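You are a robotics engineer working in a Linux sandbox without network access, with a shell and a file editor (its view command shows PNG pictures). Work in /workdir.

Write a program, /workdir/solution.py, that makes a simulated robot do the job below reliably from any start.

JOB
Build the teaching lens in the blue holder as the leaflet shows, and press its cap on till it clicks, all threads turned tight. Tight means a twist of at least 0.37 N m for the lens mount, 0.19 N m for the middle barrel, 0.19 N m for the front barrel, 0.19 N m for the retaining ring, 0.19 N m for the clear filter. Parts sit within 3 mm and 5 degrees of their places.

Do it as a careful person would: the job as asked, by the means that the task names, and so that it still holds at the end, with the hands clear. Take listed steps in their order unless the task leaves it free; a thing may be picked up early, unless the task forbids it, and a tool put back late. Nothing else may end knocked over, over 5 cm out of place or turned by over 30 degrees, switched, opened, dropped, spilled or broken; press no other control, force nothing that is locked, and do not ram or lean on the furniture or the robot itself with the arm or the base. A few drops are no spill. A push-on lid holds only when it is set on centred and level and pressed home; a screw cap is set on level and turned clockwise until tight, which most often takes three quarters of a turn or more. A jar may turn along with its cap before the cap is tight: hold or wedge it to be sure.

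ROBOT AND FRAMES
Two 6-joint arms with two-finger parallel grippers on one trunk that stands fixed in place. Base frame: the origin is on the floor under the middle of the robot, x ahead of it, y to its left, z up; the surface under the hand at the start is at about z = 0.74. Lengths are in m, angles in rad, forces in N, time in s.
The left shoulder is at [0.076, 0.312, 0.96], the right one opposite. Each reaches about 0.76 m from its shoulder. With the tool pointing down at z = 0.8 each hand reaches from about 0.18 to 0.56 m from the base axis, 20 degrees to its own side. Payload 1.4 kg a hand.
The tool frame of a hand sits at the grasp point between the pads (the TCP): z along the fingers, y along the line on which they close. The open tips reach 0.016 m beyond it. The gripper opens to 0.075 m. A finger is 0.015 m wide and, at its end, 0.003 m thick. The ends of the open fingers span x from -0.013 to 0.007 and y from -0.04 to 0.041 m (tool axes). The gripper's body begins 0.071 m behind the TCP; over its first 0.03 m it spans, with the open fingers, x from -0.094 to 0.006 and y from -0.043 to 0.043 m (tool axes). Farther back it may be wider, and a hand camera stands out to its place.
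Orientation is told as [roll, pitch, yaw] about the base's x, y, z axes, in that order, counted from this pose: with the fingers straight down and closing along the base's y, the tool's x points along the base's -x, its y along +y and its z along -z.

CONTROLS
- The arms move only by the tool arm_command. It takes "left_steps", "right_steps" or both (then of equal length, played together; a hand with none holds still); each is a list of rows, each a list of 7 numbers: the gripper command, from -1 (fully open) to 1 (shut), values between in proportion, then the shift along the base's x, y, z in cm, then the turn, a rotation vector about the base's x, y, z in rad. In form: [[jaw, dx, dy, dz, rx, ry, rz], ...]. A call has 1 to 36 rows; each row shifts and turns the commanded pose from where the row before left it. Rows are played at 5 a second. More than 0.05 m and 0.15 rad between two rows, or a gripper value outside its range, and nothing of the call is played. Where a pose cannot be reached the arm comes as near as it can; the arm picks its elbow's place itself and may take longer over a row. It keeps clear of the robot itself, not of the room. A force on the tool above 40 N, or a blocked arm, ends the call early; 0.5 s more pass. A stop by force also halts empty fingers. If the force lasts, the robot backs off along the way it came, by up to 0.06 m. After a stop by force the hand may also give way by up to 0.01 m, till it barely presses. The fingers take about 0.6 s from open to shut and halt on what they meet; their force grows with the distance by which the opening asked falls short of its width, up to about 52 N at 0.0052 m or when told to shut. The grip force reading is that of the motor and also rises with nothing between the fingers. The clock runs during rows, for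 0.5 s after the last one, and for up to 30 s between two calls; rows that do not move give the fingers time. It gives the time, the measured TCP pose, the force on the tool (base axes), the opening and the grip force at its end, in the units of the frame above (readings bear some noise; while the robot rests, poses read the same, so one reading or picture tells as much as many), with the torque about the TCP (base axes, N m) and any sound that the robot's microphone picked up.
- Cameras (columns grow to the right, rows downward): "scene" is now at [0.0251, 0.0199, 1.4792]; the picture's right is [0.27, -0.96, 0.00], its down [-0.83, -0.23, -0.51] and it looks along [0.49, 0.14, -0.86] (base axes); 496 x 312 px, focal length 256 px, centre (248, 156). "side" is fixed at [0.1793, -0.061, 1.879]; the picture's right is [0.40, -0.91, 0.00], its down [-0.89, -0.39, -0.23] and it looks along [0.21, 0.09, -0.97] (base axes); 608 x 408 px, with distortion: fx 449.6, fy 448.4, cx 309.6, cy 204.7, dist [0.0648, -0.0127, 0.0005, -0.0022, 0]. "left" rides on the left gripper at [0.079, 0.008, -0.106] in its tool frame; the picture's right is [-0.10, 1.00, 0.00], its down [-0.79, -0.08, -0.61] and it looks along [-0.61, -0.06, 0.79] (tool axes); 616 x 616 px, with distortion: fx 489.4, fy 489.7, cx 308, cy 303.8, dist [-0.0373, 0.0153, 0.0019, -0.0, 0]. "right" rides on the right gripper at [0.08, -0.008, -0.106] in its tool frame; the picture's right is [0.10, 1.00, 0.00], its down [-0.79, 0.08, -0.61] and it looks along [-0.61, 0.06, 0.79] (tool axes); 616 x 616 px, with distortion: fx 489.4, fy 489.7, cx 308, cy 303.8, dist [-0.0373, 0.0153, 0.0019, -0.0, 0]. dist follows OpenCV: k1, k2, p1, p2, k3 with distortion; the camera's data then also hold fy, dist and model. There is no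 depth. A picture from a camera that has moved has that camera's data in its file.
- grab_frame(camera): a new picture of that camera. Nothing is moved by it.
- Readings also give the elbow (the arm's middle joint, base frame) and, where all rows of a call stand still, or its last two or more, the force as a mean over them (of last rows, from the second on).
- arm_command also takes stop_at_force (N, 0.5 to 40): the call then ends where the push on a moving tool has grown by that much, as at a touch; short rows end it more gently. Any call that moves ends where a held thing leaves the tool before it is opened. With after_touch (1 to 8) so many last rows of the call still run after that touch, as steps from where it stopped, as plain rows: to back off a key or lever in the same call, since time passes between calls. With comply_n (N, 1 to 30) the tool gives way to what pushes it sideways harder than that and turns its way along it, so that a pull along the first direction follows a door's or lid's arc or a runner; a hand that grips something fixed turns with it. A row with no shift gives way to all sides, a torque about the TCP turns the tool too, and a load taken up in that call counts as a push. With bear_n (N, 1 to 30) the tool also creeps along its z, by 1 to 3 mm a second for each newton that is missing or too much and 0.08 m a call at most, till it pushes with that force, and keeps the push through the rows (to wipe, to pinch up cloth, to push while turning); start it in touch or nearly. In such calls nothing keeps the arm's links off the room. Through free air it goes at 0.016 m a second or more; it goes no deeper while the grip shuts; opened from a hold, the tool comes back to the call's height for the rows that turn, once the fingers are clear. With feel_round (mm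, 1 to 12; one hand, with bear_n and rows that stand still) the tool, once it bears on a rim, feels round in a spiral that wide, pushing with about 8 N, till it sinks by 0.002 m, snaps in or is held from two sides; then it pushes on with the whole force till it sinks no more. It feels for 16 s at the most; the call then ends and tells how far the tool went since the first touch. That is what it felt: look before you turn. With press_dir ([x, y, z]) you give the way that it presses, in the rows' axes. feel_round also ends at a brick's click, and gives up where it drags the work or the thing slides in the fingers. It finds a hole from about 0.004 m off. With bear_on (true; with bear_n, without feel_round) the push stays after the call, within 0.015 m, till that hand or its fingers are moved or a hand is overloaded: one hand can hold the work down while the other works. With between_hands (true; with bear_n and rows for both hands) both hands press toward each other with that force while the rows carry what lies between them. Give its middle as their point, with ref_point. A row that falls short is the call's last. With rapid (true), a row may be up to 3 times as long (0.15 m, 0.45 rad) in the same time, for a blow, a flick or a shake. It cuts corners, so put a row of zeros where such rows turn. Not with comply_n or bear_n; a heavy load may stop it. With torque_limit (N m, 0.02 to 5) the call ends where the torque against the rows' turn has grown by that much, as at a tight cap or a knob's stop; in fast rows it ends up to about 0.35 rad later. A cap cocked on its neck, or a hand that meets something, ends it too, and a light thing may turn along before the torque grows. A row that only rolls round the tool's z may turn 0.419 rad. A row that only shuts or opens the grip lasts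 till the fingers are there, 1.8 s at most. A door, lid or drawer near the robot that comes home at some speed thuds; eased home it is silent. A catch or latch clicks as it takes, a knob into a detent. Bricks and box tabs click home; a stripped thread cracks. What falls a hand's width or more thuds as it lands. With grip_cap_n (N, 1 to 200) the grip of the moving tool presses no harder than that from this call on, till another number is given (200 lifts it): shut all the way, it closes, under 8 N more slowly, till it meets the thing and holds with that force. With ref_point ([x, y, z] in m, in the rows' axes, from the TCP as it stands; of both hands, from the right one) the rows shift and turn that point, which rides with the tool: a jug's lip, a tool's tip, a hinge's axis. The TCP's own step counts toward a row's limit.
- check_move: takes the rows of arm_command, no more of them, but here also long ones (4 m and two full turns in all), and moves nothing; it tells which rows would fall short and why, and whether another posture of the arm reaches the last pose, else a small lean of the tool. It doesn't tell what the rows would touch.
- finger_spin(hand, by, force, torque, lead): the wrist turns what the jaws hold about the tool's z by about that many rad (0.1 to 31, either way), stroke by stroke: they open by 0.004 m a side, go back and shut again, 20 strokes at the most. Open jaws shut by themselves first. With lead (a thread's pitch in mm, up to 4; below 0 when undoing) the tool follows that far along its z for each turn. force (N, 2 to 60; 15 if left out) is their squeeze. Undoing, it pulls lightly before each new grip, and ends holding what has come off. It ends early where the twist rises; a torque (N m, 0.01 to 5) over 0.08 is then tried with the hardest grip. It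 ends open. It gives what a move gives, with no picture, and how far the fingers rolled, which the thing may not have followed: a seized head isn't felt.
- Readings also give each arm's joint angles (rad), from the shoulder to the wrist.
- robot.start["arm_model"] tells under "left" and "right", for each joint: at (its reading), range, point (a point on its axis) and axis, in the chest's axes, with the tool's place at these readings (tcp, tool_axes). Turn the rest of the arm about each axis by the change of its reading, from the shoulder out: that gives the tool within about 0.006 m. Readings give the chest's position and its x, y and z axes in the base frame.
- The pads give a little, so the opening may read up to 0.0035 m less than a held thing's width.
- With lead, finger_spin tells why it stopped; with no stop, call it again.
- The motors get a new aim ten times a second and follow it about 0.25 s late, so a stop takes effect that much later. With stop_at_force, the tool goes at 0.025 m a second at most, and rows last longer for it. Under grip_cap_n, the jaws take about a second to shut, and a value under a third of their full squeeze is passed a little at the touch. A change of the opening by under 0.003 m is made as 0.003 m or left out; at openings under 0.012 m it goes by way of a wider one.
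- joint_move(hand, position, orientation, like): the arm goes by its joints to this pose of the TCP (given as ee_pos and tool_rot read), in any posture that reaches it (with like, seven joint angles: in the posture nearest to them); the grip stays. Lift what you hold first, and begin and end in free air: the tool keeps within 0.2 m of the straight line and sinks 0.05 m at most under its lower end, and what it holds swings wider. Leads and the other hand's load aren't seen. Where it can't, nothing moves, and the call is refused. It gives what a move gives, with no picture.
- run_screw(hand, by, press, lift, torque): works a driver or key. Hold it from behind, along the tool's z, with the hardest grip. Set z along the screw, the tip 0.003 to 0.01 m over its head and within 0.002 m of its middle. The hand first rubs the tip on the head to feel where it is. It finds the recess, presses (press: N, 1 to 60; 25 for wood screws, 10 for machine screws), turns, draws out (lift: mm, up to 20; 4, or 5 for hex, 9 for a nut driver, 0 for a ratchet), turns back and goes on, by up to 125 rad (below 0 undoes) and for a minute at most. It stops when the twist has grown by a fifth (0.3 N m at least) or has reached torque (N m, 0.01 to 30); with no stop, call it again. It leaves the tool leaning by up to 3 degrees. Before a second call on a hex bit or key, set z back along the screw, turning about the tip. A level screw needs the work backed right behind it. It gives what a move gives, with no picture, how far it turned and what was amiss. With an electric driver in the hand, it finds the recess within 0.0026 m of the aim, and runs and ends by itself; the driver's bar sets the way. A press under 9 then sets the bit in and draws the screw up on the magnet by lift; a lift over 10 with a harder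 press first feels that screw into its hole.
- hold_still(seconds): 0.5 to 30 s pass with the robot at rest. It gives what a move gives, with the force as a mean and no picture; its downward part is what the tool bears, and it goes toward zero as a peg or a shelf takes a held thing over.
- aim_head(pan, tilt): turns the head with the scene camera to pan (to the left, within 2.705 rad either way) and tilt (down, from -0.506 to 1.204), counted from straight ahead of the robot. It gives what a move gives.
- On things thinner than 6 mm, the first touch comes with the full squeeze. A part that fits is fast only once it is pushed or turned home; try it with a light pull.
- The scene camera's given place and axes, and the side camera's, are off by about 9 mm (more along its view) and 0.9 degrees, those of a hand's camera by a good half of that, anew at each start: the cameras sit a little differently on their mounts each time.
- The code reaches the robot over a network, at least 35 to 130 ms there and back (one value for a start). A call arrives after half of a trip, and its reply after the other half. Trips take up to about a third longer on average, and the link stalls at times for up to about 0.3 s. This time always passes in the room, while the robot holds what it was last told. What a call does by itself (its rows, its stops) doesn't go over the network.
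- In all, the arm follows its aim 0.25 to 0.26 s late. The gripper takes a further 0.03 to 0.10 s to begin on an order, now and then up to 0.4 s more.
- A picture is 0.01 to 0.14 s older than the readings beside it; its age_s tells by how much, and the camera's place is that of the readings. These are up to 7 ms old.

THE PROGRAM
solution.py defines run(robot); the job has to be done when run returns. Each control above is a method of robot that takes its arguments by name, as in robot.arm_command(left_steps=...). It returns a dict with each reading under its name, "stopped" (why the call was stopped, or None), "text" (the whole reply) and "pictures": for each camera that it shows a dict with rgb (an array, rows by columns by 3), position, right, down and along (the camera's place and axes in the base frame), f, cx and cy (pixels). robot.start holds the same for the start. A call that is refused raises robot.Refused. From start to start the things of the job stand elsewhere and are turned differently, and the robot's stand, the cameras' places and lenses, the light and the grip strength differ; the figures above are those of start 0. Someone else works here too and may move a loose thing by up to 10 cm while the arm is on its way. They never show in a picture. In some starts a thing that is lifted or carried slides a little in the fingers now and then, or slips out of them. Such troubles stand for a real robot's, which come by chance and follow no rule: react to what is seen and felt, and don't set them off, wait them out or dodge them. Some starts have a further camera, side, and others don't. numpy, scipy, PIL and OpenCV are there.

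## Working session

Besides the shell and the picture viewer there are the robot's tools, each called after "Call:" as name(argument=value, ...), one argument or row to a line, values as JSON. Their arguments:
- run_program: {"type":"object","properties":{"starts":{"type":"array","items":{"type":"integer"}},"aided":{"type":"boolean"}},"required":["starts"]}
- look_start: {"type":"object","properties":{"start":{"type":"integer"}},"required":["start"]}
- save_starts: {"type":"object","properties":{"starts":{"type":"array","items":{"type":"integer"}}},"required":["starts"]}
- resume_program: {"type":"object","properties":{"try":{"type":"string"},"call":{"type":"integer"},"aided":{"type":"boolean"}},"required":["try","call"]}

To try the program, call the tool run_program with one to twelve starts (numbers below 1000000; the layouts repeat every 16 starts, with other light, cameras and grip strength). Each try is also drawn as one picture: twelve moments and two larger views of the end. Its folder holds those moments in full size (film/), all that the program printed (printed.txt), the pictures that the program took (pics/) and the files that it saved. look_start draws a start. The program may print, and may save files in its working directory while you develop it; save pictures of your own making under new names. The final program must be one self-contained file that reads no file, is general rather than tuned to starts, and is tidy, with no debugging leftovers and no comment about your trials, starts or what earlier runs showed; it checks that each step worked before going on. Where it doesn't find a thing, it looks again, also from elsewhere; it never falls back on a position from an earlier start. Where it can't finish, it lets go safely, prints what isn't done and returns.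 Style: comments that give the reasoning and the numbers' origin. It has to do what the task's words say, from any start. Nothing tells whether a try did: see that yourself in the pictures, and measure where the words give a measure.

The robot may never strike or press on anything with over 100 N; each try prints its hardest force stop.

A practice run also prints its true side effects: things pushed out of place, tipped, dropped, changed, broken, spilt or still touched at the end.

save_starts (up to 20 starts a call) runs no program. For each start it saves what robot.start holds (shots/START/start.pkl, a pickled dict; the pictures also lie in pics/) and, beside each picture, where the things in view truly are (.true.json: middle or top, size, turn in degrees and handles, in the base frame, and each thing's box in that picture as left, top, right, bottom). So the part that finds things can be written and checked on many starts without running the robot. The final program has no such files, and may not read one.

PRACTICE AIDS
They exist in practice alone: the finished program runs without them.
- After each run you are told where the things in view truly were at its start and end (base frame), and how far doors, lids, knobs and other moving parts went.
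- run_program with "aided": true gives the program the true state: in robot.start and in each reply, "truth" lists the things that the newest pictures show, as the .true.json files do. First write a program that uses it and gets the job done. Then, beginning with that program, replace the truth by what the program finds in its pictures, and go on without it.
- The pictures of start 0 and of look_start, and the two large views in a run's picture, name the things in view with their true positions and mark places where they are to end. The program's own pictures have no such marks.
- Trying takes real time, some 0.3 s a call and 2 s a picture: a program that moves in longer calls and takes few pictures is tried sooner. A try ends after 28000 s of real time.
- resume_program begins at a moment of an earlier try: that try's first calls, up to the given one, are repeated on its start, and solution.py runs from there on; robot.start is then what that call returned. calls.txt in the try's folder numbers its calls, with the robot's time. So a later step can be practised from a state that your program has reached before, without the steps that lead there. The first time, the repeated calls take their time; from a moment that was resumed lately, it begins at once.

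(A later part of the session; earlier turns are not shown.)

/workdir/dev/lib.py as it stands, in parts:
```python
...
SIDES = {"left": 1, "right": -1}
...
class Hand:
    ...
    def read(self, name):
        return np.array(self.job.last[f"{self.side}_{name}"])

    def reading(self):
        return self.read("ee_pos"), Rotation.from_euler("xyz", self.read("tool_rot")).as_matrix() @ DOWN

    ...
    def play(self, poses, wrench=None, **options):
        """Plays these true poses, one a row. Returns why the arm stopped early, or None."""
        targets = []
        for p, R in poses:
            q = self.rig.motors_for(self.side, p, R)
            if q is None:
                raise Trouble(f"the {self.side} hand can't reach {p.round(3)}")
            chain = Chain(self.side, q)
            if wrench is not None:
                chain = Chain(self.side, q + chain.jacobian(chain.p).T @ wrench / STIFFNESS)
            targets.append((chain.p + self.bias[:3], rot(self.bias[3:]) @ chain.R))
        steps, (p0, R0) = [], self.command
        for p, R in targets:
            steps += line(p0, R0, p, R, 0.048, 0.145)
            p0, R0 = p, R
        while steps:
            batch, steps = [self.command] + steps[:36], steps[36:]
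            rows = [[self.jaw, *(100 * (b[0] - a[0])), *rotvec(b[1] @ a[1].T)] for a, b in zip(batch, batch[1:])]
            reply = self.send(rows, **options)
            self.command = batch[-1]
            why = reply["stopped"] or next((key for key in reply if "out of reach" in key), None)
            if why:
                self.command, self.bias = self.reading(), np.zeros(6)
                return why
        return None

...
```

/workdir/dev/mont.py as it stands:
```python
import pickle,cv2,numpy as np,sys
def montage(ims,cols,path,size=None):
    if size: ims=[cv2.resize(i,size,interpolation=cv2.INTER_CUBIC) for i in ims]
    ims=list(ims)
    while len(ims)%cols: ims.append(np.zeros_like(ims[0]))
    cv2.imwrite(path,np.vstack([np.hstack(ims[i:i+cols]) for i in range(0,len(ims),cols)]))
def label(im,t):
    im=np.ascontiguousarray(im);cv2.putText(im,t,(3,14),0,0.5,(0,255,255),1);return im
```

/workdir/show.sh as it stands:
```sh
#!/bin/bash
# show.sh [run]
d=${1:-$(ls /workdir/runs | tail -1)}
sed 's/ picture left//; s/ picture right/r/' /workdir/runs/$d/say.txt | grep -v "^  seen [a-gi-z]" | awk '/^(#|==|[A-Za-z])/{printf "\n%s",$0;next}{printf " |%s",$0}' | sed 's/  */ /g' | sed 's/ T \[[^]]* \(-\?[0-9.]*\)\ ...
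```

```bash
cd /workdir; W=300 ./show.sh | grep -E "TRUTH|sink|==|turn|load|fetch|relay|swing|SEAT|Trouble|stopped" | sed 's/^\(#[0-9]*\) l [0-9]* p \[[^]]*\] yaw [-0-9.]*/\1/; s/{.torque_limit.: 0.4}//' | cut -c1-260
```

```text
fetch front barrel [ 0.4245 -0.0851 0.74 ] (np.float64(1.7763568394002506e-16), np.float64(-0.8128154155834751), np.float64(0.42))
#500 | load front barrel score 0.71 moved [ 0.4 -0. 0.4] [ 0.1 0.2 -0. ]
#502 | load front barrel score 0.41 moved [ 1.5 -0.2 6.7] [ 0.2 2.3 -0.1] | seen holder score 0.65 share 0.53 miss [-0.2 0.3 -0.2] [-0.3 0. -0. ] | TRUTH front barrel [0.518, 0.142, 0.866] foot [0.843, 0.889] yaw 27.0 tilt 2 | held est [0.5156 0.1414 0.8461] r
#506 | load front barrel score 0.75 moved [ 0.4 -0.3 3.4] [ 0.3 -1.1 -0.2] | seen holder score 0.65 share 0.46 miss [-0.3 0.4 -0.8] [-0.2 0. -0. ] | TRUTH front barrel [0.522, 0.141, 0.873] foot [0.85, 0.897] yaw 27.0 tilt 2 | held est [0.5222 0.1408 0.8508] r
== CHECKPOINT 506 hover front barrel | sink foot [ 2.4 0.7 110.8] [-1.7 0.1]
#507 F [0.5, 0.4, -0.7] Tz 0.0 op 0.0563 52.3 | sink foot [ 2. -0.7 103.9] [-1. 0.3]
#508 F [-0.8, -0.4, 2.3] Tz 0.05 op 0.0563 51.5 | sink foot [ 1.7 -0.2 98.7] [-1.1 0.3]
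#509 F [0.4, -0.4, 4.9] Tz 0.01 op 0.0563 51.6 | sink foot [ 1.7 -0.2 98.4] [-1.3 0.3]
#510 F [-0.1, 0.7, 2.3] Tz 0.03 op 0.0563 51.9 | sink foot [ 1.3 -0.9 98.6] [-1.2 0.2]
#511 F [-1.2, 0.0, 4.1] Tz -0.01 op 0.0563 51.8 | sink foot [ 1. -1.2 98.1] [-1.2 0.3]
#512 F [-1.3, 0.4, 3.2] Tz 0.0 op 0.0563 51.2 | sink foot [ 1.4 0.1 98.2] [-1.3 0.2]
#513 | load front barrel score 0.75 moved [ 0.1 0. -0. ] [-0. 0.1 0. ] | seen holder score 0.63 share 0.47 miss [ 1. -1. 0.1] [0. 0. 0.] | TRUTH front barrel [0.521, 0.14, 0.862] foot [0.839, 0.885] yaw 26.0 tilt 1 | held est [0.5217 0.1392 0.839 ] rel [ 1.9 -
== CHECKPOINT 513 in front barrel
swing -1.2000000000000002 1.2000000000000002 tilt 0.46034860193660976
#514 F [-1.7, 0.4, -2.7] Tz 0.02 op 0.0563 52.0  | turn 1.78 foot [-2.3 0.9 85.9] [1.9 0.1]
#515 | TRUTH front barrel [0.519, 0.141, 0.849] foot [0.825, 0.872] yaw -76.0 tilt 2
#521 F [-5.9, -0.1, -0.4] Tz 0.07 op 0.0569 54.8  | turn 4.18 foot [-0.5 -0.9 82.3] [-0. -0.7]
#522 | TRUTH front barrel [0.52, 0.14, 0.845] foot [0.823, 0.867] yaw 147.0 tilt 0
#528 F [-1.6, -0.9, -0.1] Tz 0.06 op 0.0571 55.0  | turn 6.58 foot [-0.4 -0.3 82.7] [-0.2 -0.2]
#529 | TRUTH front barrel [0.52, 0.14, 0.845] foot [0.822, 0.867] yaw 10.0 tilt 0
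#535 F [-3.4, 0.9, -0.5] Tz 0.05 op 0.0571 54.9  | turn 8.97 foot [-0.7 -0.8 82.3] [-0. -0.4]
#536 | TRUTH front barrel [0.52, 0.14, 0.844] foot [0.822, 0.866] yaw -127.0 tilt 0
#542 F [-5.5, 1.1, -0.2] Tz 0.1 op 0.0573 55.4  | turn 11.36 foot [-0.6 -0.5 81.5] [-0.1 -0.2]
#543 | TRUTH front barrel [0.52, 0.14, 0.844] foot [0.822, 0.866] yaw 96.0 tilt 0
#549 F [4.6, -1.0, 1.2] Tz 0.01 op 0.0575 54.3  | turn 13.76 foot [-0.6 -0.8 81.9] [-0.3 -0.5]
#550 | TRUTH front barrel [0.52, 0.14, 0.843] foot [0.821, 0.865] yaw -42.0 tilt 0
#557 F [-3.5, 0.8, -0.1] Tz 0.06 op 0.0575 54.9  | turn 16.16 foot [-0.4 -0.8 80.6] [-0. -0.4]
#558 | TRUTH front barrel [0.52, 0.14, 0.843] foot [0.821, 0.865] yaw -179.0 tilt 0
#563 F [-7.1, -0.2, 0.0] Tz 0.04 op 0.0571 54.6  | turn 18.57 foot [-0.5 -0.3 80.5] [-0.2 -0.4]
#564 | TRUTH front barrel [0.52, 0.14, 0.843] foot [0.82, 0.865] yaw 43.0 tilt 0
#570 F [0.2, 0.3, 1.7] Tz -0.05 op 0.0571 54.9  stopped in row 24 (left hand): the torque grew by the amount asked; the commanded pose is now the measured one {'stopped in row 24 (left hand)': 'the torque grew by the amount asked; the comm
#571 | TRUTH front barrel [0.52, 0.14, 0.842] foot [0.82, 0.864] yaw -74.0 tilt 0
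== CHECKPOINT 571 stopped
#575 | TRUTH front barrel [0.52, 0.14, 0.842] foot [0.82, 0.864] yaw -75.0 tilt 0
#579 | TRUTH front barrel [0.52, 0.14, 0.842] foot [0.82, 0.864] yaw -76.0 tilt 0
#583 | TRUTH front barrel [0.52, 0.14, 0.842] foot [0.82, 0.864] yaw -75.0 tilt 0
SEAT front barrel 0.08009999999999995 | seen holder score 0.75 share 0.66 miss [0.1 0.2 0.1] [0.2 0. 0. ]
== CHECKPOINT 583 built front barrel
fetch large lens cell [0.5191 0.2608 0.74 ] (np.float64(1.7763568394002506e-16), np.float64(-0.08522517469655018), np.float64(0.42))
#594 | load large lens cell score 0.83 moved [ 0.7 -0.6 0.4] [-0.3 -0.5 0.1]
#596 | load large lens cell score 0.85 moved [ 0.1 0. -0. ] [-0. 0.1 0. ] | seen holder score 0.72 share 0.52 miss [-0.6 0.2 0.3] [0.1 0. 0. ] | TRUTH large lens cell [0.52, 0.142, 0.882] foot [0.872, 0.893] yaw 149.0 tilt 1 | held est [0.5187 0.1411 0.8717] r
#600 | load large lens cell score 0.85 moved [-0. -0. -0.] [ 0. -0. -0.] | seen holder score 0.72 share 0.51 miss [ 0.1 0.3 -0.2] [ 0.1 -0. -0. ] | TRUTH large lens cell [0.521, 0.141, 0.88] foot [0.869, 0.89] yaw 150.0 tilt 1 | held est [0.5193 0.1405 0.8692]
== CHECKPOINT 600 hover large lens cell | sink foot [ -0.5 0.4 129.2] [0.2 0. ]
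#601 F [0.9, 1.1, 0.2] Tz 0.06 op 0.0405 54.8 | sink foot [ -0.5 -0.2 120.3] [-0.2 0.1]
#602 F [0.1, -0.1, -0.2] Tz 0.01 op 0.0405 54.9 | sink foot [ -0.6 0.1 113.9] [-0.3 0.2]
#603 F [0.2, -0.1, 2.7] Tz -0.03 op 0.0405 55.5 | sink foot [ -0.4 0.1 111.4] [-0.5 0.3]
#604 F [-1.0, 0.8, 2.9] Tz 0.03 op 0.0405 55.1 | sink foot [ -0.3 0.1 111.2] [-0.5 0.3]
#605 F [-0.6, 0.5, 2.3] Tz 0.0 op 0.0405 55.2 | sink foot [ -0.7 -0.3 111. ] [-0.4 0.2]
#606 F [-1.0, 0.5, 3.3] Tz 0.03 op 0.0405 55.1 | sink foot [ -0.7 -0.3 110.9] [-0.4 0.2]
#607 F [-0.6, 0.6, 4.9] Tz 0.01 op 0.0405 55.0 | sink foot [ -0.9 -0.4 110.8] [-0.3 0.1]
#608 | load large lens cell score 0.76 moved [ 0.3 0. -0.3] [ 0. 0.2 -0. ] | seen holder score 0.69 share 0.52 miss [-0.3 -0.9 -0.1] [ 0.2 -0. 0. ] | TRUTH large lens cell [0.52, 0.14, 0.863] foot [0.852, 0.873] yaw 150.0 tilt 0 | held est [0.5191 0.1398 0.851
== CHECKPOINT 608 in large lens cell
#612 | TRUTH large lens cell [0.52, 0.14, 0.862] foot [0.852, 0.872] yaw 149.0 tilt 0
SEAT large lens cell 0.11199999999999999 | seen holder score 0.74 share 0.60 miss [ 0.7 0.7 -0.3] [0. 0. 0.]
== CHECKPOINT 612 built large lens cell
fetch retaining ring [ 0.568 -0.1275 0.74 ] None
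relay right 0.3274556386496247 0.35 (array([ 0.42, -0. , 0.74]), np.float64(0.6947382761967019))
#625r | load retaining ring score 0.79 moved [-0.8 -0.5 -0. ] [-0.1 -0.1 0. ]
#627r | load retaining ring score 0.79 moved [ 0.1 -0. 0.2] [ 0.1 -0.5 -0.1] | seen holder score 0.67 share 0.44 miss [-0.3 -0.2 -1.2] [-0.1 0.2 0.3]
fetch retaining ring [ 0.4101 -0.0066 0.74 ] (np.float64(1.7763568394002506e-16), np.float64(-0.7192610639120584), np.float64(0.42))
fetch retaining ring [ 0.406 -0.008 0.74 ] (np.float64(1.7763568394002506e-16), np.float64(-0.7273594434630731), np.float64(0.42))
#647 | load retaining ring score 0.80 moved [ 0.2 -0.3 0.5] [ 0.2 -0.2 -0.1]
#649 | load retaining ring score 0.81 moved [ 0.1 -0. -0.1] [ 0. 0. -0.] | seen holder score 0.77 share 0.47 miss [ 0.3 -0. 0.1] [0.1 0. 0.1] | TRUTH retaining ring [0.519, 0.141, 0.898] foot [0.887, 0.91] yaw 0.0 tilt 0 | held est [0.5177 0.1411 0.8871] rel [
#653 | load retaining ring score 0.78 moved [-0. 0. 0.] [-0. -0. 0.] | seen holder score 0.77 share 0.44 miss [-0.4 0.1 -0.3] [0.2 0. 0. ] | TRUTH retaining ring [0.522, 0.141, 0.889] foot [0.878, 0.9] yaw 0.0 tilt 0 | held est [0.5203 0.1407 0.8777] rel [ 0.4
== CHECKPOINT 653 hover retaining ring | sink foot [ 0.4 0.5 137.7] [-0.1 -0.2]
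#654 F [1.0, -0.7, 0.3] Tz -0.02 op 0.0569 55.2 | sink foot [ 0.8 -0.6 134.4] [-0.1 -0.1]
#655 F [-0.7, -0.3, -0.5] Tz -0.01 op 0.0569 55.1 | sink foot [ 1. 0.4 130.9] [-0.1 -0.1]
#656 F [0.0, -0.6, 0.0] Tz -0.03 op 0.0569 54.7 | sink foot [ 0. -0.2 126.6] [-0. -0.2]
#657 F [0.4, 0.4, 1.9] Tz -0.01 op 0.0569 55.3 | sink foot [ 0.5 -0.3 125. ] [-0.1 -0.1]
#658 F [0.9, -0.3, 3.9] Tz -0.01 op 0.0569 54.7 | sink foot [ 0.5 -0.5 125. ] [-0.1 -0.1]
#659 F [2.4, -0.6, 5.0] Tz 0.0 op 0.0569 54.8 | sink foot [ 0.2 -0.7 125.1] [-0.3 -0.1]
#660 F [1.7, -0.1, 3.9] Tz 0.01 op 0.0569 54.5 | sink foot [ 0.3 -0.2 124.8] [-0.2 -0.2]
#661 F [0.6, -0.2, 5.4] Tz -0.04 op 0.0569 54.6 | sink foot [ 0.3 -0.1 124.5] [-0.2 -0.2]
#662 | load retaining ring score 0.78 moved [ 0. -0. 0.] [ 0. 0. -0.] | seen holder score 0.71 share 0.45 miss [ 0.2 -0.6 -0.3] [0.2 0. 0. ] | TRUTH retaining ring [0.522, 0.141, 0.877] foot [0.866, 0.888] yaw 0.0 tilt 0 | held est [0.5207 0.1399 0.8649] rel [
== CHECKPOINT 662 in retaining ring
swing -1.2000000000000002 1.2000000000000002 tilt 0.42088653218749184
#663 F [1.3, -1.2, 2.2] Tz 0.1 op 0.0569 54.1  | turn 1.81 foot [ -1. -0.2 120.6] [-0. -0.4]
#664 | TRUTH retaining ring [0.52, 0.14, 0.872] foot [0.861, 0.883] yaw -103.0 tilt 0
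#669 F [-3.5, 1.4, 0.2] Tz 0.07 op 0.0569 55.1  | turn 4.21 foot [ -0.5 -1.3 120.5] [-0. -0.2]
#670 | TRUTH retaining ring [0.52, 0.14, 0.872] foot [0.861, 0.883] yaw 119.0 tilt 0
#675 F [-0.8, -0.1, 0.2] Tz -0.01 op 0.0569 55.1  | turn 6.61 foot [ -0.6 -1.2 120.4] [-0.1 0.1]
#676 | TRUTH retaining ring [0.52, 0.14, 0.871] foot [0.86, 0.883] yaw -19.0 tilt 0
#681 F [-3.4, -0.2, -0.4] Tz 0.09 op 0.0569 54.9  | turn 9.01 foot [ -0.3 -0.3 119.3] [-0. 0.2]
#682 | TRUTH retaining ring [0.52, 0.14, 0.871] foot [0.86, 0.882] yaw -157.0 tilt 0
#687 F [-1.9, 1.3, 0.2] Tz 0.06 op 0.0569 54.5  | turn 11.40 foot [ -0.6 0.1 119.3] [-0.1 0.1]
#688 | TRUTH retaining ring [0.52, 0.14, 0.871] foot [0.86, 0.882] yaw 65.0 tilt 0
#693 F [-2.2, -0.1, 0.2] Tz 0.03 op 0.0569 55.2  | turn 13.80 foot [ -0.6 -0.5 119.6] [-0.3 -0.1]
#694 | TRUTH retaining ring [0.52, 0.14, 0.87] foot [0.859, 0.881] yaw -72.0 tilt 0
#700 F [-4.4, 0.7, 0.5] Tz 0.06 op 0.0571 55.1  | turn 16.20 foot [ -0.9 -0.9 118. ] [-0.3 -0.1]
#701 | TRUTH retaining ring [0.52, 0.14, 0.87] foot [0.859, 0.881] yaw 150.0 tilt 0
#707 F [-2.6, 0.5, -0.9] Tz 0.08 op 0.0567 55.4  | turn 18.60 foot [ -1. -1.2 118.2] [-0.3 -0.1]
#708 | TRUTH retaining ring [0.52, 0.14, 0.87] foot [0.858, 0.881] yaw 12.0 tilt 0
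#713 F [-0.7, -0.3, -0.6] Tz 0.02 op 0.0569 54.9  stopped in row 12 (left hand): the torque grew by the amount asked; the commanded pose is now the measured one {'stopped in row 12 (left hand)': 'the torque grew by the amount asked; the co
#714 | TRUTH retaining ring [0.52, 0.14, 0.869] foot [0.858, 0.88] yaw -47.0 tilt 0
== CHECKPOINT 714 stopped
#718 | TRUTH retaining ring [0.52, 0.14, 0.869] foot [0.858, 0.88] yaw -48.0 tilt 0
#721 | TRUTH retaining ring [0.52, 0.14, 0.869] foot [0.858, 0.88] yaw -48.0 tilt 0
#725 | TRUTH retaining ring [0.52, 0.14, 0.869] foot [0.858, 0.88] yaw -47.0 tilt 0
SEAT retaining ring 0.118 | seen holder score 0.75 share 0.60 miss [-0.5 0.7 -0.8] [-0.1 -0. -0. ]
== CHECKPOINT 725 built retaining ring
fetch clear filter [0.3965 0.1139 0.74 ] (np.float64(1.7763568394002506e-16), np.float64(-0.5051479411617054), np.float64(0.42))
#735 | load clear filter score 0.68 moved [ 0.8 -0.1 0.2] [-0.2 -0.1 0.1]
#737 | load clear filter score 0.71 moved [ 0. -0. 0.] [-0. -0. 0.] | seen holder score 0.76 share 0.46 miss [ 1.5 0.4 -0.2] [-0.1 0. 0. ] | TRUTH clear filter [0.519, 0.137, 0.903] foot [0.897, 0.908] yaw -29.0 tilt 0 | held est [0.5191 0.137 0.8961] rel [ -0
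#741 | load clear filter score 0.70 moved [ 0. -0. -0.] [ 0. 0. -0.] | seen holder score 0.76 share 0.46 miss [ 0.2 0.2 -0.1] [-0.1 0. 0. ] | TRUTH clear filter [0.521, 0.141, 0.893] foot [0.888, 0.899] yaw -29.0 tilt 0 | held est [0.5209 0.1402 0.8869] rel [ 
== CHECKPOINT 741 hover clear filter | sink foot [ 1. 0.1 146.9] [0.3 0.1]
#742 F [-0.2, 0.5, -0.5] Tz 0.04 op 0.0544 55.3 | sink foot [ 2. -0.4 145. ] [0.1 0. ]
#743 F [1.1, -0.1, 0.3] Tz -0.02 op 0.0544 55.3 | sink foot [ -0.4 -0.3 140.1] [0.5 0.1]
#744 F [0.4, -0.6, 2.0] Tz 0.02 op 0.0544 55.2 | sink foot [ 0. -0.2 138.2] [0.5 0.2]
#745 F [0.5, -1.5, 4.2] Tz -0.01 op 0.0544 54.9 | sink foot [ 0. -0.2 138.1] [0.4 0.1]
#746 F [0.4, -0.2, 3.6] Tz -0.02 op 0.0544 54.9 | sink foot [ -0.4 -0.5 138. ] [0.3 0.2]
#747 F [0.0, 0.0, 3.7] Tz -0.05 op 0.0544 54.6 | sink foot [ -0.3 -0.3 138. ] [0.5 0. ]
#748 F [0.1, -1.0, 5.5] Tz -0.03 op 0.0544 55.1 | sink foot [ -0.7 -0.1 137.5] [0.3 0.1]
#749 | load clear filter score 0.73 moved [-0. 0. 0.] [ 0.1 -0.2 -0. ] | seen holder score 0.76 share 0.45 miss [ 0.2 -0.3 0.1] [-0. -0. -0.] | TRUTH clear filter [0.52, 0.14, 0.885] foot [0.879, 0.89] yaw -28.0 tilt 0 | held est [0.5194 0.14 0.8778] rel [ -0.
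== CHECKPOINT 749 in clear filter
swing -1.2000000000000002 1.2000000000000002 tilt 0.415596783374629
#750 F [-1.1, 0.3, 3.6] Tz 0.07 op 0.0544 55.1  | turn 1.81 foot [ -0.5 0.6 138. ] [ 0. -0.6]
#751 | TRUTH clear filter [0.52, 0.14, 0.884] foot [0.879, 0.89] yaw -132.0 tilt 0
#757 F [-3.0, -0.1, -0.2] Tz 0.03 op 0.0548 54.6  | turn 4.22 foot [ -0.6 0. 139.6] [-0.1 -0.1]
#758 | TRUTH clear filter [0.52, 0.14, 0.884] foot [0.879, 0.89] yaw 89.0 tilt 0
#763 F [-1.8, -0.6, -0.3] Tz 0.06 op 0.0546 54.8  | turn 6.62 foot [ -0.6 -0.7 138.3] [-0.2 -0.2]
#764 | TRUTH clear filter [0.52, 0.14, 0.884] foot [0.879, 0.889] yaw -48.0 tilt 0
#769 F [-4.6, 1.1, 0.4] Tz 0.07 op 0.0542 54.9  | turn 9.01 foot [ -0.4 -0.3 138.4] [ 0. -0.2]
#770 | TRUTH clear filter [0.52, 0.14, 0.884] foot [0.878, 0.889] yaw 174.0 tilt 0
#775 F [-3.2, 1.0, 0.1] Tz 0.07 op 0.0546 54.9  | turn 11.41 foot [ -0.9 -0.1 138.6] [ 0.1 -0.3]
#776 | TRUTH clear filter [0.52, 0.14, 0.883] foot [0.878, 0.889] yaw 35.0 tilt 0
#783 F [-0.3, -0.2, 0.0] Tz 0.03 op 0.0546 55.3  stopped in row 13 (left hand): the torque grew by the amount asked; the commanded pose is now the measured one {'stopped in row 13 (left hand)': 'the torque grew by the amount asked; the com
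#784 | TRUTH clear filter [0.52, 0.14, 0.883] foot [0.878, 0.889] yaw -29.0 tilt 0
== CHECKPOINT 784 stopped
#788 | TRUTH clear filter [0.52, 0.14, 0.883] foot [0.878, 0.889] yaw -29.0 tilt 0
#792 | TRUTH clear filter [0.52, 0.14, 0.883] foot [0.878, 0.889] yaw -29.0 tilt 0
#796 | TRUTH clear filter [0.52, 0.14, 0.883] foot [0.878, 0.888] yaw -29.0 tilt 0
SEAT clear filter 0.138 | seen holder score 0.68 share 0.64 miss [ 0.4 -0.3 0.2] [-0. -0. -0.]
== CHECKPOINT 796 built clear filter
```

```bash
cd /workdir; W=400 ./show.sh 013_start14 | awk '/CHECKPOINT 42/{f=1} /CHECKPOINT 68/{f=0} f' | sed 's/^\(#[0-9]*\) l [0-9]* p \[[^]]*\]/\1/' | cut -c1-250; W=400 ./show.sh 012_start14 | grep -E "TRUTH|Tz 0.[1-9]|Tz 1|Tz -0.[1-9]" | sed 's/^\(#[0-9]*\) l [0-9]* p \[[^]]*\]/\1/' | cut -c1-150 | tail -48;  W=400 ./show.sh 018_start14 | awk '/^#62[4-9]|^#63[0-9]/' | cut -c1-200
```

```text
== CHECKPOINT 42 hover lens mount
#43 yaw 0.27 F [-0.6, 1.1, -1.3] Tz -0.03 op 0.0447 54.5 
#44 yaw 0.27 F [-0.4, -0.5, -0.3] Tz -0.01 op 0.0447 55.0 
#45 yaw 0.27 F [-0.1, 0.5, -0.8] Tz 0.0 op 0.0447 54.1 | seek foot [ 0.7 -0.6 26.2] [-0.1 -0.1]
#46 yaw 0.27 F [-1.13, 0.65, -0.76] Tz 0.02 op 0.0447 54.4 | seek foot [-1.4 -0.2 20.5] [-0.1 -0.1]
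#47 yaw 0.27 F [-1.22, 0.46, 2.38] Tz 0.0 op 0.0447 54.9 | seek foot [-1.2 0.3 17.5] [ 0. -0.]
#48 yaw 0.27 F [-1.03, 0.75, 4.5] Tz 0.01 op 0.0447 54.4 | seek foot [-1.4 0.1 17.3] [ 0. -0.]
#49 | load lens mount score 0.81 moved [-0.1 -0. 0. ] [ 0.1 -0.2 -0. ] | TRUTH lens mount [0.52, 0.14, 0.775] foot [0.758, 0.792] yaw 28.0 tilt 0 | held est [0.5185 0.1402 0.7573] rel [-1.3 -0. 17.3] [-0.2 0. ]
== CHECKPOINT 49 in lens mount
#50 yaw 0.20 F [-1.9, 0.9, 4.0] Tz 0.06 op 0.0447 54.6 | turn 0.08 foot [-1.7 -0. 17.2] [ 0.7 -0. ]
#51 yaw 0.12 F [0.0, 0.0, 4.6] Tz 0.01 op 0.0447 55.0 | turn 0.16 foot [-1.6 -0. 17.3] [ 0.8 -0. ]
#52 yaw 0.04 F [-2.3, 0.9, 3.7] Tz 0.06 op 0.0447 54.8 | turn 0.24 foot [-1.6 -0.4 17.1] [ 0.6 -0.1]
#53 yaw -0.04 F [-1.5, 0.3, 4.6] Tz 0.05 op 0.0447 54.7 | turn 0.32 foot [-1.6 0.2 17.3] [ 0.7 -0.1]
#54 yaw -0.12 F [-0.8, 0.5, 3.2] Tz 0.05 op 0.0447 54.5 | turn 0.40 foot [-1.6 0. 17.3] [ 0.7 -0.2]
#55 yaw -0.20 F [2.0, -0.3, 2.3] Tz 0.03 op 0.0447 55.4 | turn 0.48 foot [-1.3 0.2 17.4] [ 0.5 -0.1]
#56 yaw -0.28 F [2.1, 0.2, 1.8] Tz 0.08 op 0.0447 55.1 | turn 0.56 foot [-0.6 0.8 17.8] [ 0.4 -0.3]
#57 yaw -0.36 F [-2.2, 0.5, 1.0] Tz 0.1 op 0.0447 55.0 | turn 0.64 foot [-0.9 0.4 17.4] [ 0.5 -0.3]
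#58 yaw -0.43 F [-0.9, -1.4, 2.3] Tz 0.16 op 0.0447 54.9 | turn 0.72 foot [-0.9 0.4 17.4] [ 0.5 -0.4]
#59 yaw -0.51 F [-2.1, 0.9, 1.0] Tz 0.17 op 0.0447 54.7 | turn 0.80 foot [-1. 0.4 17.3] [ 0.7 -0.4]
#60 yaw -0.59 F [0.2, -1.0, 2.0] Tz 0.2 op 0.0447 55.2 | turn 0.88 foot [-0.7 0.9 17.6] [ 0.6 -0.5]
#61 yaw -0.66 F [1.3, -1.5, 2.7] Tz 0.16 op 0.0447 55.0 | turn 0.96 foot [-0.5 0.8 17.9] [ 0.7 -0.5]
#62 yaw -0.74 F [0.1, -1.5, 0.8] Tz 0.31 op 0.0447 54.9 | turn 1.04 foot [-0.8 1. 17.3] [ 0.5 -0.4]
#63 yaw -0.80 F [-2.0, -1.9, 1.5] Tz 0.68 op 0.0447 54.5 | turn 1.12 foot [-0.8 0.9 17.2] [ 0.5 -0.4]
#64 | load lens mount score 0.76 moved [-0.2 0. 0.1] [-0.1 -0.8 0. ] | TRUTH lens mount [0.52, 0.14, 0.775] foot [0.758, 0.792] yaw -34.0 tilt 0 | held est [0.5191 0.1401 0.7572] rel [-0.7 -0.1 17.2] [-0.1 0.1]
#65 yaw -0.80 F [-0.8, 0.0, -0.6] Tz 0.03 op 0.0447 55.3 
#66 yaw -0.80 F [-0.84, 0.14, -0.27] Tz 0.02 op 0.0588 0.0 
#67 yaw -0.80 F [3.3, -1.6, -0.3] Tz 0.03 op 0.0588 0.1 
#68 | TRUTH lens mount [0.52, 0.14, 0.775] foot [0.758, 0.792] yaw -34.0 tilt 0
SEAT lens mount 0.018000000000000016 | seen holder score 0.68 share 0.98 miss [ 0.3 0.8 -0.5] [ 0. -0. 0.]
#40 | TRUTH lens mount [0.524, 0.14, 0.781] foot [0.763, 0.798] yaw 27.0 tilt 1
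#43 | TRUTH lens mount [0.525, 0.14, 0.781] foot [0.763, 0.799] yaw 27.0 tilt 1
#45 | TRUTH lens mount [0.525, 0.14, 0.781] foot [0.763, 0.799] yaw 27.0 tilt 1
#48 | TRUTH lens mount [0.525, 0.14, 0.781] foot [0.763, 0.799] yaw 27.0 tilt 1
#51 | TRUTH lens mount [0.518, 0.142, 0.784] foot [0.767, 0.801] yaw 27.0 tilt 0
#55 | TRUTH lens mount [0.521, 0.14, 0.779] foot [0.762, 0.796] yaw 27.0 tilt 1
#60 | TRUTH lens mount [0.52, 0.14, 0.775] foot [0.758, 0.792] yaw 10.0 tilt 0
#64 | TRUTH lens mount [0.52, 0.14, 0.775] foot [0.758, 0.792] yaw 10.0 tilt 0
#69 | TRUTH lens mount [0.52, 0.14, 0.775] foot [0.758, 0.792] yaw 2.0 tilt 0
#72 | TRUTH lens mount [0.52, 0.14, 0.775] foot [0.758, 0.792] yaw -4.0 tilt 0
#75 | TRUTH lens mount [0.52, 0.14, 0.775] foot [0.758, 0.792] yaw -11.0 tilt 0
#77 yaw -0.52 F [-1.26, -0.86, -0.83] Tz 0.13 op 0.0447 54.9 | cmd z 14 yaw -0.53 foot [-0.658 -0.2339 17.2262]
#78 | TRUTH lens mount [0.52, 0.14, 0.775] foot [0.758, 0.792] yaw -17.0 tilt 0
#79 yaw -0.58 F [-2.0, -0.01, -0.54] Tz 0.16 op 0.0447 54.8 | cmd z 14 yaw -0.59 foot [-0.675 -0.2645 17.1339]
#80 yaw -0.63 F [-2.61, -0.25, -0.07] Tz 0.24 op 0.0447 54.6 | cmd z 14 yaw -0.65 foot [-0.6884 -0.2707 17.0386]
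#81 | TRUTH lens mount [0.52, 0.14, 0.775] foot [0.758, 0.792] yaw -24.0 tilt 0
#82 yaw -0.69 F [-3.7, -0.16, -0.18] Tz 0.31 op 0.0447 55.2 | cmd z 14 yaw -0.71 foot [-0.61 -0.3063 17.5268]
#83 yaw -0.74 F [-1.0, -1.15, -1.47] Tz 0.21 op 0.0447 55.4 | cmd z 14 yaw -0.77 foot [-0.684 -0.3333 17.6257]
#84 | TRUTH lens mount [0.52, 0.14, 0.775] foot [0.758, 0.792] yaw -30.0 tilt 0
#85 yaw -0.80 F [-2.95, -0.16, -0.37] Tz 0.28 op 0.0447 55.5 | cmd z 14 yaw -0.83 foot [-0.5782 -0.3403 17.2993]
#86 yaw -0.86 F [-5.32, -0.47, -0.35] Tz 0.35 op 0.0447 54.9 | cmd z 14 yaw -0.89 foot [-0.5137 -0.194 17.2246]
#87 | TRUTH lens mount [0.52, 0.14, 0.775] foot [0.758, 0.792] yaw -37.0 tilt 0
#88 yaw -0.89 F [-3.73, -2.19, 0.66] Tz 0.76 op 0.0447 54.9 | cmd z 14 yaw -0.95 foot [-0.7865 -0.0324 16.9494]
#89 yaw -0.91 F [-3.45, -2.64, -0.7] Tz 1.04 op 0.0447 55.0 | cmd z 14 yaw -1.01 foot [-0.6319 -0.6232 16.7959]
#90 | TRUTH lens mount [0.52, 0.14, 0.775] foot [0.758, 0.792] yaw -38.0 tilt 0
#91 yaw -0.97 F [-3.22, -2.49, -0.98] Tz 1.14 op 0.0451 54.7 | cmd z 14 yaw -1.07 foot [ 0.0647 -1.939 16.8369]
#92 yaw -1.05 F [-0.79, -1.53, 0.9] Tz 0.83 op 0.0454 55.1 | cmd z 14 yaw -1.13 foot [-0.4887 -1.779 16.9088]
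#93 | TRUTH lens mount [0.52, 0.14, 0.775] foot [0.758, 0.792] yaw -38.0 tilt 0
#94 yaw -1.12 F [-3.44, -1.72, -0.78] Tz 0.71 op 0.0451 55.3 | cmd z 14 yaw -1.19 foot [ 0.0422 -2.2491 16.9907]
#95 yaw -1.21 F [-2.69, -1.36, -0.7] Tz 0.45 op 0.0447 54.6 | cmd z 14 yaw -1.25 foot [ 0.8071 -4.3333 16.7991]
#96 | TRUTH lens mount [0.52, 0.14, 0.775] foot [0.758, 0.792] yaw -38.0 tilt 0
#97 yaw -1.21 F [3.21, -0.89, -0.08] Tz -0.21 op 0.0447 55.1 | cmd z 16 yaw -1.19 foot [ 0.7845 -4.2759 16.9887]
#98 yaw -1.16 F [2.78, 0.02, -0.13] Tz -0.35 op 0.0447 55.3 | cmd z 16 yaw -1.13 foot [ 1.0031 -4.3633 16.9814]
#99 | TRUTH lens mount [0.52, 0.14, 0.775] foot [0.758, 0.792] yaw -35.0 tilt 0
#100 yaw -1.11 F [2.19, -0.34, 0.32] Tz -0.34 op 0.0447 54.9 | cmd z 16 yaw -1.07 foot [ 1.188 -4.308 17.0122]
#101 yaw -1.04 F [3.55, -1.18, -0.26] Tz -0.24 op 0.0447 55.0 | cmd z 16 yaw -1.01 foot [ 1.5624 -4.1409 17.1658]
#102 | TRUTH lens mount [0.52, 0.14, 0.775] foot [0.758, 0.792] yaw -29.0 tilt 0
#103 yaw -0.98 F [1.8, -0.47, 0.17] Tz -0.23 op 0.0447 54.8 | cmd z 16 yaw -0.95 foot [ 1.6433 -3.8182 17.2976]
#104 yaw -0.92 F [1.21, -0.16, -0.19] Tz -0.19 op 0.0447 54.9 | cmd z 16 yaw -0.89 foot [ 1.6397 -4.2381 17.2673]
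#105 | TRUTH lens mount [0.52, 0.14, 0.775] foot [0.758, 0.792] yaw -22.0 tilt 0
#106 yaw -0.85 F [2.14, -0.47, -0.84] Tz -0.14 op 0.0447 55.8 | cmd z 16 yaw -0.83 foot [ 1.8284 -4.0503 17.4033]
#107 yaw -0.79 F [0.57, -0.27, 0.6] Tz -0.15 op 0.0447 54.7 | cmd z 16 yaw -0.77 foot [ 2.0983 -3.8299 17.4132]
#108 | TRUTH lens mount [0.52, 0.14, 0.775] foot [0.758, 0.792] yaw -14.0 tilt 0
#111 | TRUTH lens mount [0.52, 0.14, 0.775] foot [0.758, 0.792] yaw -7.0 tilt 0
#114 | TRUTH lens mount [0.52, 0.14, 0.775] foot [0.758, 0.792] yaw 0.0 tilt 0
#624 r 4 p [ 0.5572 -0.1319 0.8165] yaw 0.33 F [0.7, -0.5, -0.8] Tz 0.02 op 0.0569 54.8 
#625r | load retaining ring score 0.79 moved [-0.8 -0.5 -0. ] [-0.1 -0.1 0. ]
#626 r 12 p [ 0.4103 -0.0048 0.8199] yaw 0.69 F [1.34, 1.36, -0.83] Tz 0.0 op 0.0569 53.6 
#627r | load retaining ring score 0.79 moved [ 0.1 -0. 0.2] [ 0.1 -0.5 -0.1] | seen holder score 0.67 share 0.44 miss [-0.3 -0.2 -1.2] [-0.1 0.2 0.3]
#628 r 6 p [ 0.4118 -0.0037 0.7722] yaw 0.70 F [-0.5, -0.1, -0.2] Tz -0.03 op 0.0569 53.4 
#629 r 3 p [ 0.4088 -0.0077 0.7631] yaw 0.70 F [-1.18, 0.36, 2.57] Tz -0.02 op 0.0569 53.5 | down at [ 0.4101 -0.0066 0.7396]
#630 r 2 p [ 0.4056 -0.0112 0.764 ] yaw 0.69 F [2.1, 2.6, -0.2] Tz -0.01 op 0.0569 53.9 
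#631 r 1 p [ 0.4044 -0.0115 0.763 ] yaw 0.70 F [-0.23, -0.21, 0.07] Tz -0.03 op 0.071 0.2 
#632 r 3 p [ 0.4038 -0.0107 0.8211] yaw 0.70 F [-2.2, 0.0, -0.8] Tz 0.02 op 0.071 0.1 
#633 r 20 p [ 0.2317 -0.5209 0.9626] yaw -0.60 F [-0.7, 0.7, -0.5] Tz -0.02 op 0.071 0.0 
#634 l 21 p [ 0.409 -0.0099 0.8139] yaw -0.73 F [0.1, 0.7, 0.5] Tz 0.01 op 0.0706 0.0 
#635
#636 picture scene
#637 l 2 p [ 0.4057 -0.0105 0.8103] yaw -0.73 F [0.2, -0.8, -0.1] Tz 0.01 op 0.0706 0.1 
#638
#639 l 2 p [ 0.4034 -0.0061 0.8194] yaw -0.74 F [1.0, -0.4, 0.3] Tz -0.03 op 0.0706 0.0 
```

```bash
cd /workdir/dev; cat > t20.py <<'EOF'
from lib import *
import sys
for run in sys.argv[1:]:
    log=pickle.load(open(f'/workdir/runs/{run}/log.pkl','rb'))
    for h in SIDES:
        E=[];S=[]
        for e in log:
            if e['name']=='arm_command' and h+'_steps' in e['k']:
                rows=np.array(e['k'][h+'_steps']); r=e['r']
                if r['stopped']: S.append(e['n']); continue
                p=e['cmd0'][0]+rows[:,1:4].sum(0)/100
                if np.abs(rows[:,1:4]).sum()>8: E.append(np.r_[e['n'],(np.array(r[h+'_ee_pos'])-p)*1e3,p])
        E=np.array(E)
        if len(E): print(run,h,len(E),'mean',E[:,1:4].mean(0).round(1),'sd',E[:,1:4].std(0).round(1),'stops',S)
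        if len(E) and h=='right': print(E.round(2))
EOF
python3 t20.py 013_start14 015_start14 018_start14
```

```text
013_start14 left 13 mean [-0.2  0.7  0.1] sd [1.4 2.4 2.2] stops []
013_start14 right 7 mean [-0.5 -0.1 -0.6] sd [1.4 0.6 1.9] stops []
[[ 2.    0.43  0.88 -1.54  0.24 -0.52  0.96]
 [ 5.    2.38  0.   -1.37  0.46 -0.09  0.95]
 [ 7.   -1.    0.31 -0.68  0.49 -0.11  0.9 ]
 [ 9.   -1.36 -1.08  2.33  0.46 -0.05  0.91]
 [11.   -0.95 -0.73 -3.5   0.42 -0.07  0.87]
 [13.   -1.11 -0.14  1.82  0.47 -0.08  0.85]
 [15.   -2.06 -0.21 -1.01  0.25 -0.53  0.96]]
015_start14 left 9 mean [ 0.6 -0.3 -1.1] sd [1.6 1.4 5.3] stops [466, 574]
015_start14 right 3 mean [-2.1 -1.5  1.6] sd [0.5 0.3 0.9] stops []
[[398.    -2.14  -1.7    1.24   0.48  -0.2    0.82]
 [409.    -1.51  -1.02   0.75   0.31  -0.07   0.82]
 [416.    -2.75  -1.71   2.77   0.24  -0.53   0.96]]
018_start14 left 9 mean [-1.2  0.5 -0. ] sd [1.7 1.2 3.7] stops [570, 713, 783]
018_start14 right 3 mean [-7.  -2.2  2.2] sd [1.4 0.7 2.3] stops []
[[614.    -4.99  -2.5    4.88   0.56  -0.12   0.82]
 [626.    -7.77  -2.94  -0.63   0.41   0.01   0.83]
 [633.    -8.17  -1.26   2.43   0.24  -0.53   0.96]]
```

```bash
cd /workdir; python3 - <<'EOF'
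s=open('/workdir/src/e_hand.py').read()
s=s.replace('''                self.command, self.bias = self.reading(), np.zeros(6)
''','''                for hand in self.job.hands.values():  # a stop resets the commands of both arms
                    hand.command, hand.bias = hand.reading(), np.zeros(6)
''')
open('/workdir/src/e_hand.py','w').write(s)
EOF
cat > dev/t21.py <<'EOF'
from lib import *
import json,glob
P=[]
for s in range(16):
    d={}
    for f in glob.glob(f'/workdir/shots/{s}/pics/*.true.json')+glob.glob(f'/workdir/shots/{s+16}/pics/*.true.json'):
        for t in json.load(open(f))['things']: d[t['name']]=t
    print(s,len(d),' '.join('%s(%.2f,%.2f)'%(k.split()[0][:3]+k.split()[-1][0],*v['centre'][:2]) for k,v in sorted(d.items())))
EOF
cd dev; python3 t21.py; python3 - <<'EOF'
import sys; sys.path.insert(0,'/workdir/dev')
from mont import *
montage([label(cv2.imread(f'/workdir/shots/{s}/pics/000_scene.png'),str(s)) for s in range(16)],4,'/workdir/v/a.png')
EOF
```

```text
0 12 aper(0.41,0.41) clef(0.44,0.15) flac(0.37,-0.15) focr(0.47,0.61) frob(0.55,-0.01) froc(0.60,0.10) iriu(0.40,0.23) larc(0.34,0.55) lenm(0.55,0.27) midb(0.40,0.02) retr(0.65,-0.26) smac(0.59,0.16)
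1 13 aper(0.58,0.37) clef(0.60,0.22) flac(0.53,0.00) focr(0.43,0.23) frob(0.59,0.11) froc(0.44,-0.03) iriu(0.52,0.64) larc(0.35,0.41) leal(0.77,0.22) lenm(0.37,0.33) midb(0.51,-0.19) retr(0.60,0.02) smac(0.47,0.14)
2 12 aper(0.63,0.60) clef(0.30,0.23) flac(0.54,0.01) focr(0.59,0.12) frob(0.50,0.39) froc(0.42,0.28) iriu(0.45,0.52) larc(0.48,0.69) lenm(0.44,0.12) midb(0.37,-0.09) retr(0.39,-0.23) smac(0.68,-0.01)
3 12 aper(0.41,0.27) clef(0.61,-0.01) flac(0.54,-0.34) focr(0.37,0.18) frob(0.47,-0.47) froc(0.60,-0.22) iriu(0.52,0.16) larc(0.61,0.21) lenm(0.55,0.34) midb(0.39,-0.07) retr(0.35,-0.17) smac(0.43,0.06)
4 12 aper(0.55,0.36) clef(0.55,0.06) flac(0.51,-0.22) focr(0.49,0.26) frob(0.29,0.03) froc(0.59,0.24) iriu(0.67,0.45) larc(0.36,0.36) lenm(0.43,0.45) midb(0.49,-0.13) retr(0.41,0.14) smac(0.60,-0.22)
5 12 aper(0.32,0.56) clef(0.66,0.25) flac(0.51,-0.13) focr(0.37,0.12) frob(0.61,0.15) froc(0.62,0.04) iriu(0.48,0.22) larc(0.47,0.04) lenm(0.58,0.24) midb(0.44,-0.04) retr(0.59,-0.08) smac(0.41,-0.24)
6 12 aper(0.41,0.52) clef(0.45,0.21) flac(0.52,0.03) focr(0.54,0.38) frob(0.59,0.07) froc(0.63,0.24) iriu(0.61,0.60) larc(0.36,0.32) lenm(0.40,0.42) midb(0.50,-0.22) retr(0.65,-0.15) smac(0.63,0.15)
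7 12 aper(0.65,0.46) clef(0.59,0.11) flac(0.32,0.12) focr(0.51,0.48) frob(0.56,-0.07) froc(0.59,0.37) iriu(0.41,0.37) larc(0.46,0.29) lenm(0.43,0.22) midb(0.46,-0.11) retr(0.62,-0.18) smac(0.42,0.11)
8 12 aper(0.43,0.23) clef(0.62,0.27) flac(0.41,-0.13) focr(0.52,0.35) frob(0.36,-0.06) froc(0.35,0.12) iriu(0.70,0.40) larc(0.57,0.50) lenm(0.57,0.00) midb(0.65,-0.13) retr(0.66,-0.26) smac(0.43,0.32)
9 12 aper(0.37,0.28) clef(0.63,0.48) flac(0.49,-0.34) focr(0.40,0.10) frob(0.57,-0.15) froc(0.56,0.04) iriu(0.41,0.57) larc(0.36,0.39) lenm(0.47,0.41) midb(0.40,-0.25) retr(0.75,-0.13) smac(0.52,0.27)
10 12 aper(0.40,0.57) clef(0.64,0.44) flac(0.29,-0.18) focr(0.57,0.27) frob(0.43,0.00) froc(0.54,0.03) iriu(0.50,0.40) larc(0.40,0.13) lenm(0.60,0.58) midb(0.60,-0.08) retr(0.56,-0.21) smac(0.69,-0.22)
11 12 aper(0.44,0.10) clef(0.42,0.19) flac(0.54,-0.21) focr(0.33,0.62) frob(0.63,0.05) froc(0.67,-0.16) iriu(0.56,0.33) larc(0.59,0.24) lenm(0.34,0.09) midb(0.39,-0.07) retr(0.57,-0.08) smac(0.55,0.08)
12 12 aper(0.33,0.16) clef(0.64,0.25) flac(0.36,-0.29) focr(0.44,0.18) frob(0.56,-0.12) froc(0.54,0.21) iriu(0.55,0.36) larc(0.65,0.14) lenm(0.30,0.55) midb(0.64,0.04) retr(0.50,-0.03) smac(0.39,-0.01)
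13 12 aper(0.44,0.18) clef(0.65,0.50) flac(0.47,-0.27) focr(0.62,0.25) frob(0.50,-0.05) froc(0.27,0.13) iriu(0.30,0.28) larc(0.57,0.34) lenm(0.46,0.33) midb(0.45,-0.15) retr(0.54,-0.17) smac(0.47,0.04)
14 12 aper(0.42,0.34) clef(0.40,0.11) flac(0.48,-0.20) focr(0.58,0.04) frob(0.42,-0.09) froc(0.59,0.16) iriu(0.36,0.53) larc(0.52,0.26) lenm(0.35,0.24) midb(0.36,-0.19) retr(0.57,-0.13) smac(0.42,0.20)
15 12 aper(0.34,0.34) clef(0.45,-0.11) flac(0.53,-0.23) focr(0.39,0.10) frob(0.47,-0.01) froc(0.65,0.01) iriu(0.64,0.10) larc(0.40,0.24) lenm(0.59,0.42) midb(0.43,-0.46) retr(0.42,-0.23) smac(0.29,-0.28)
```

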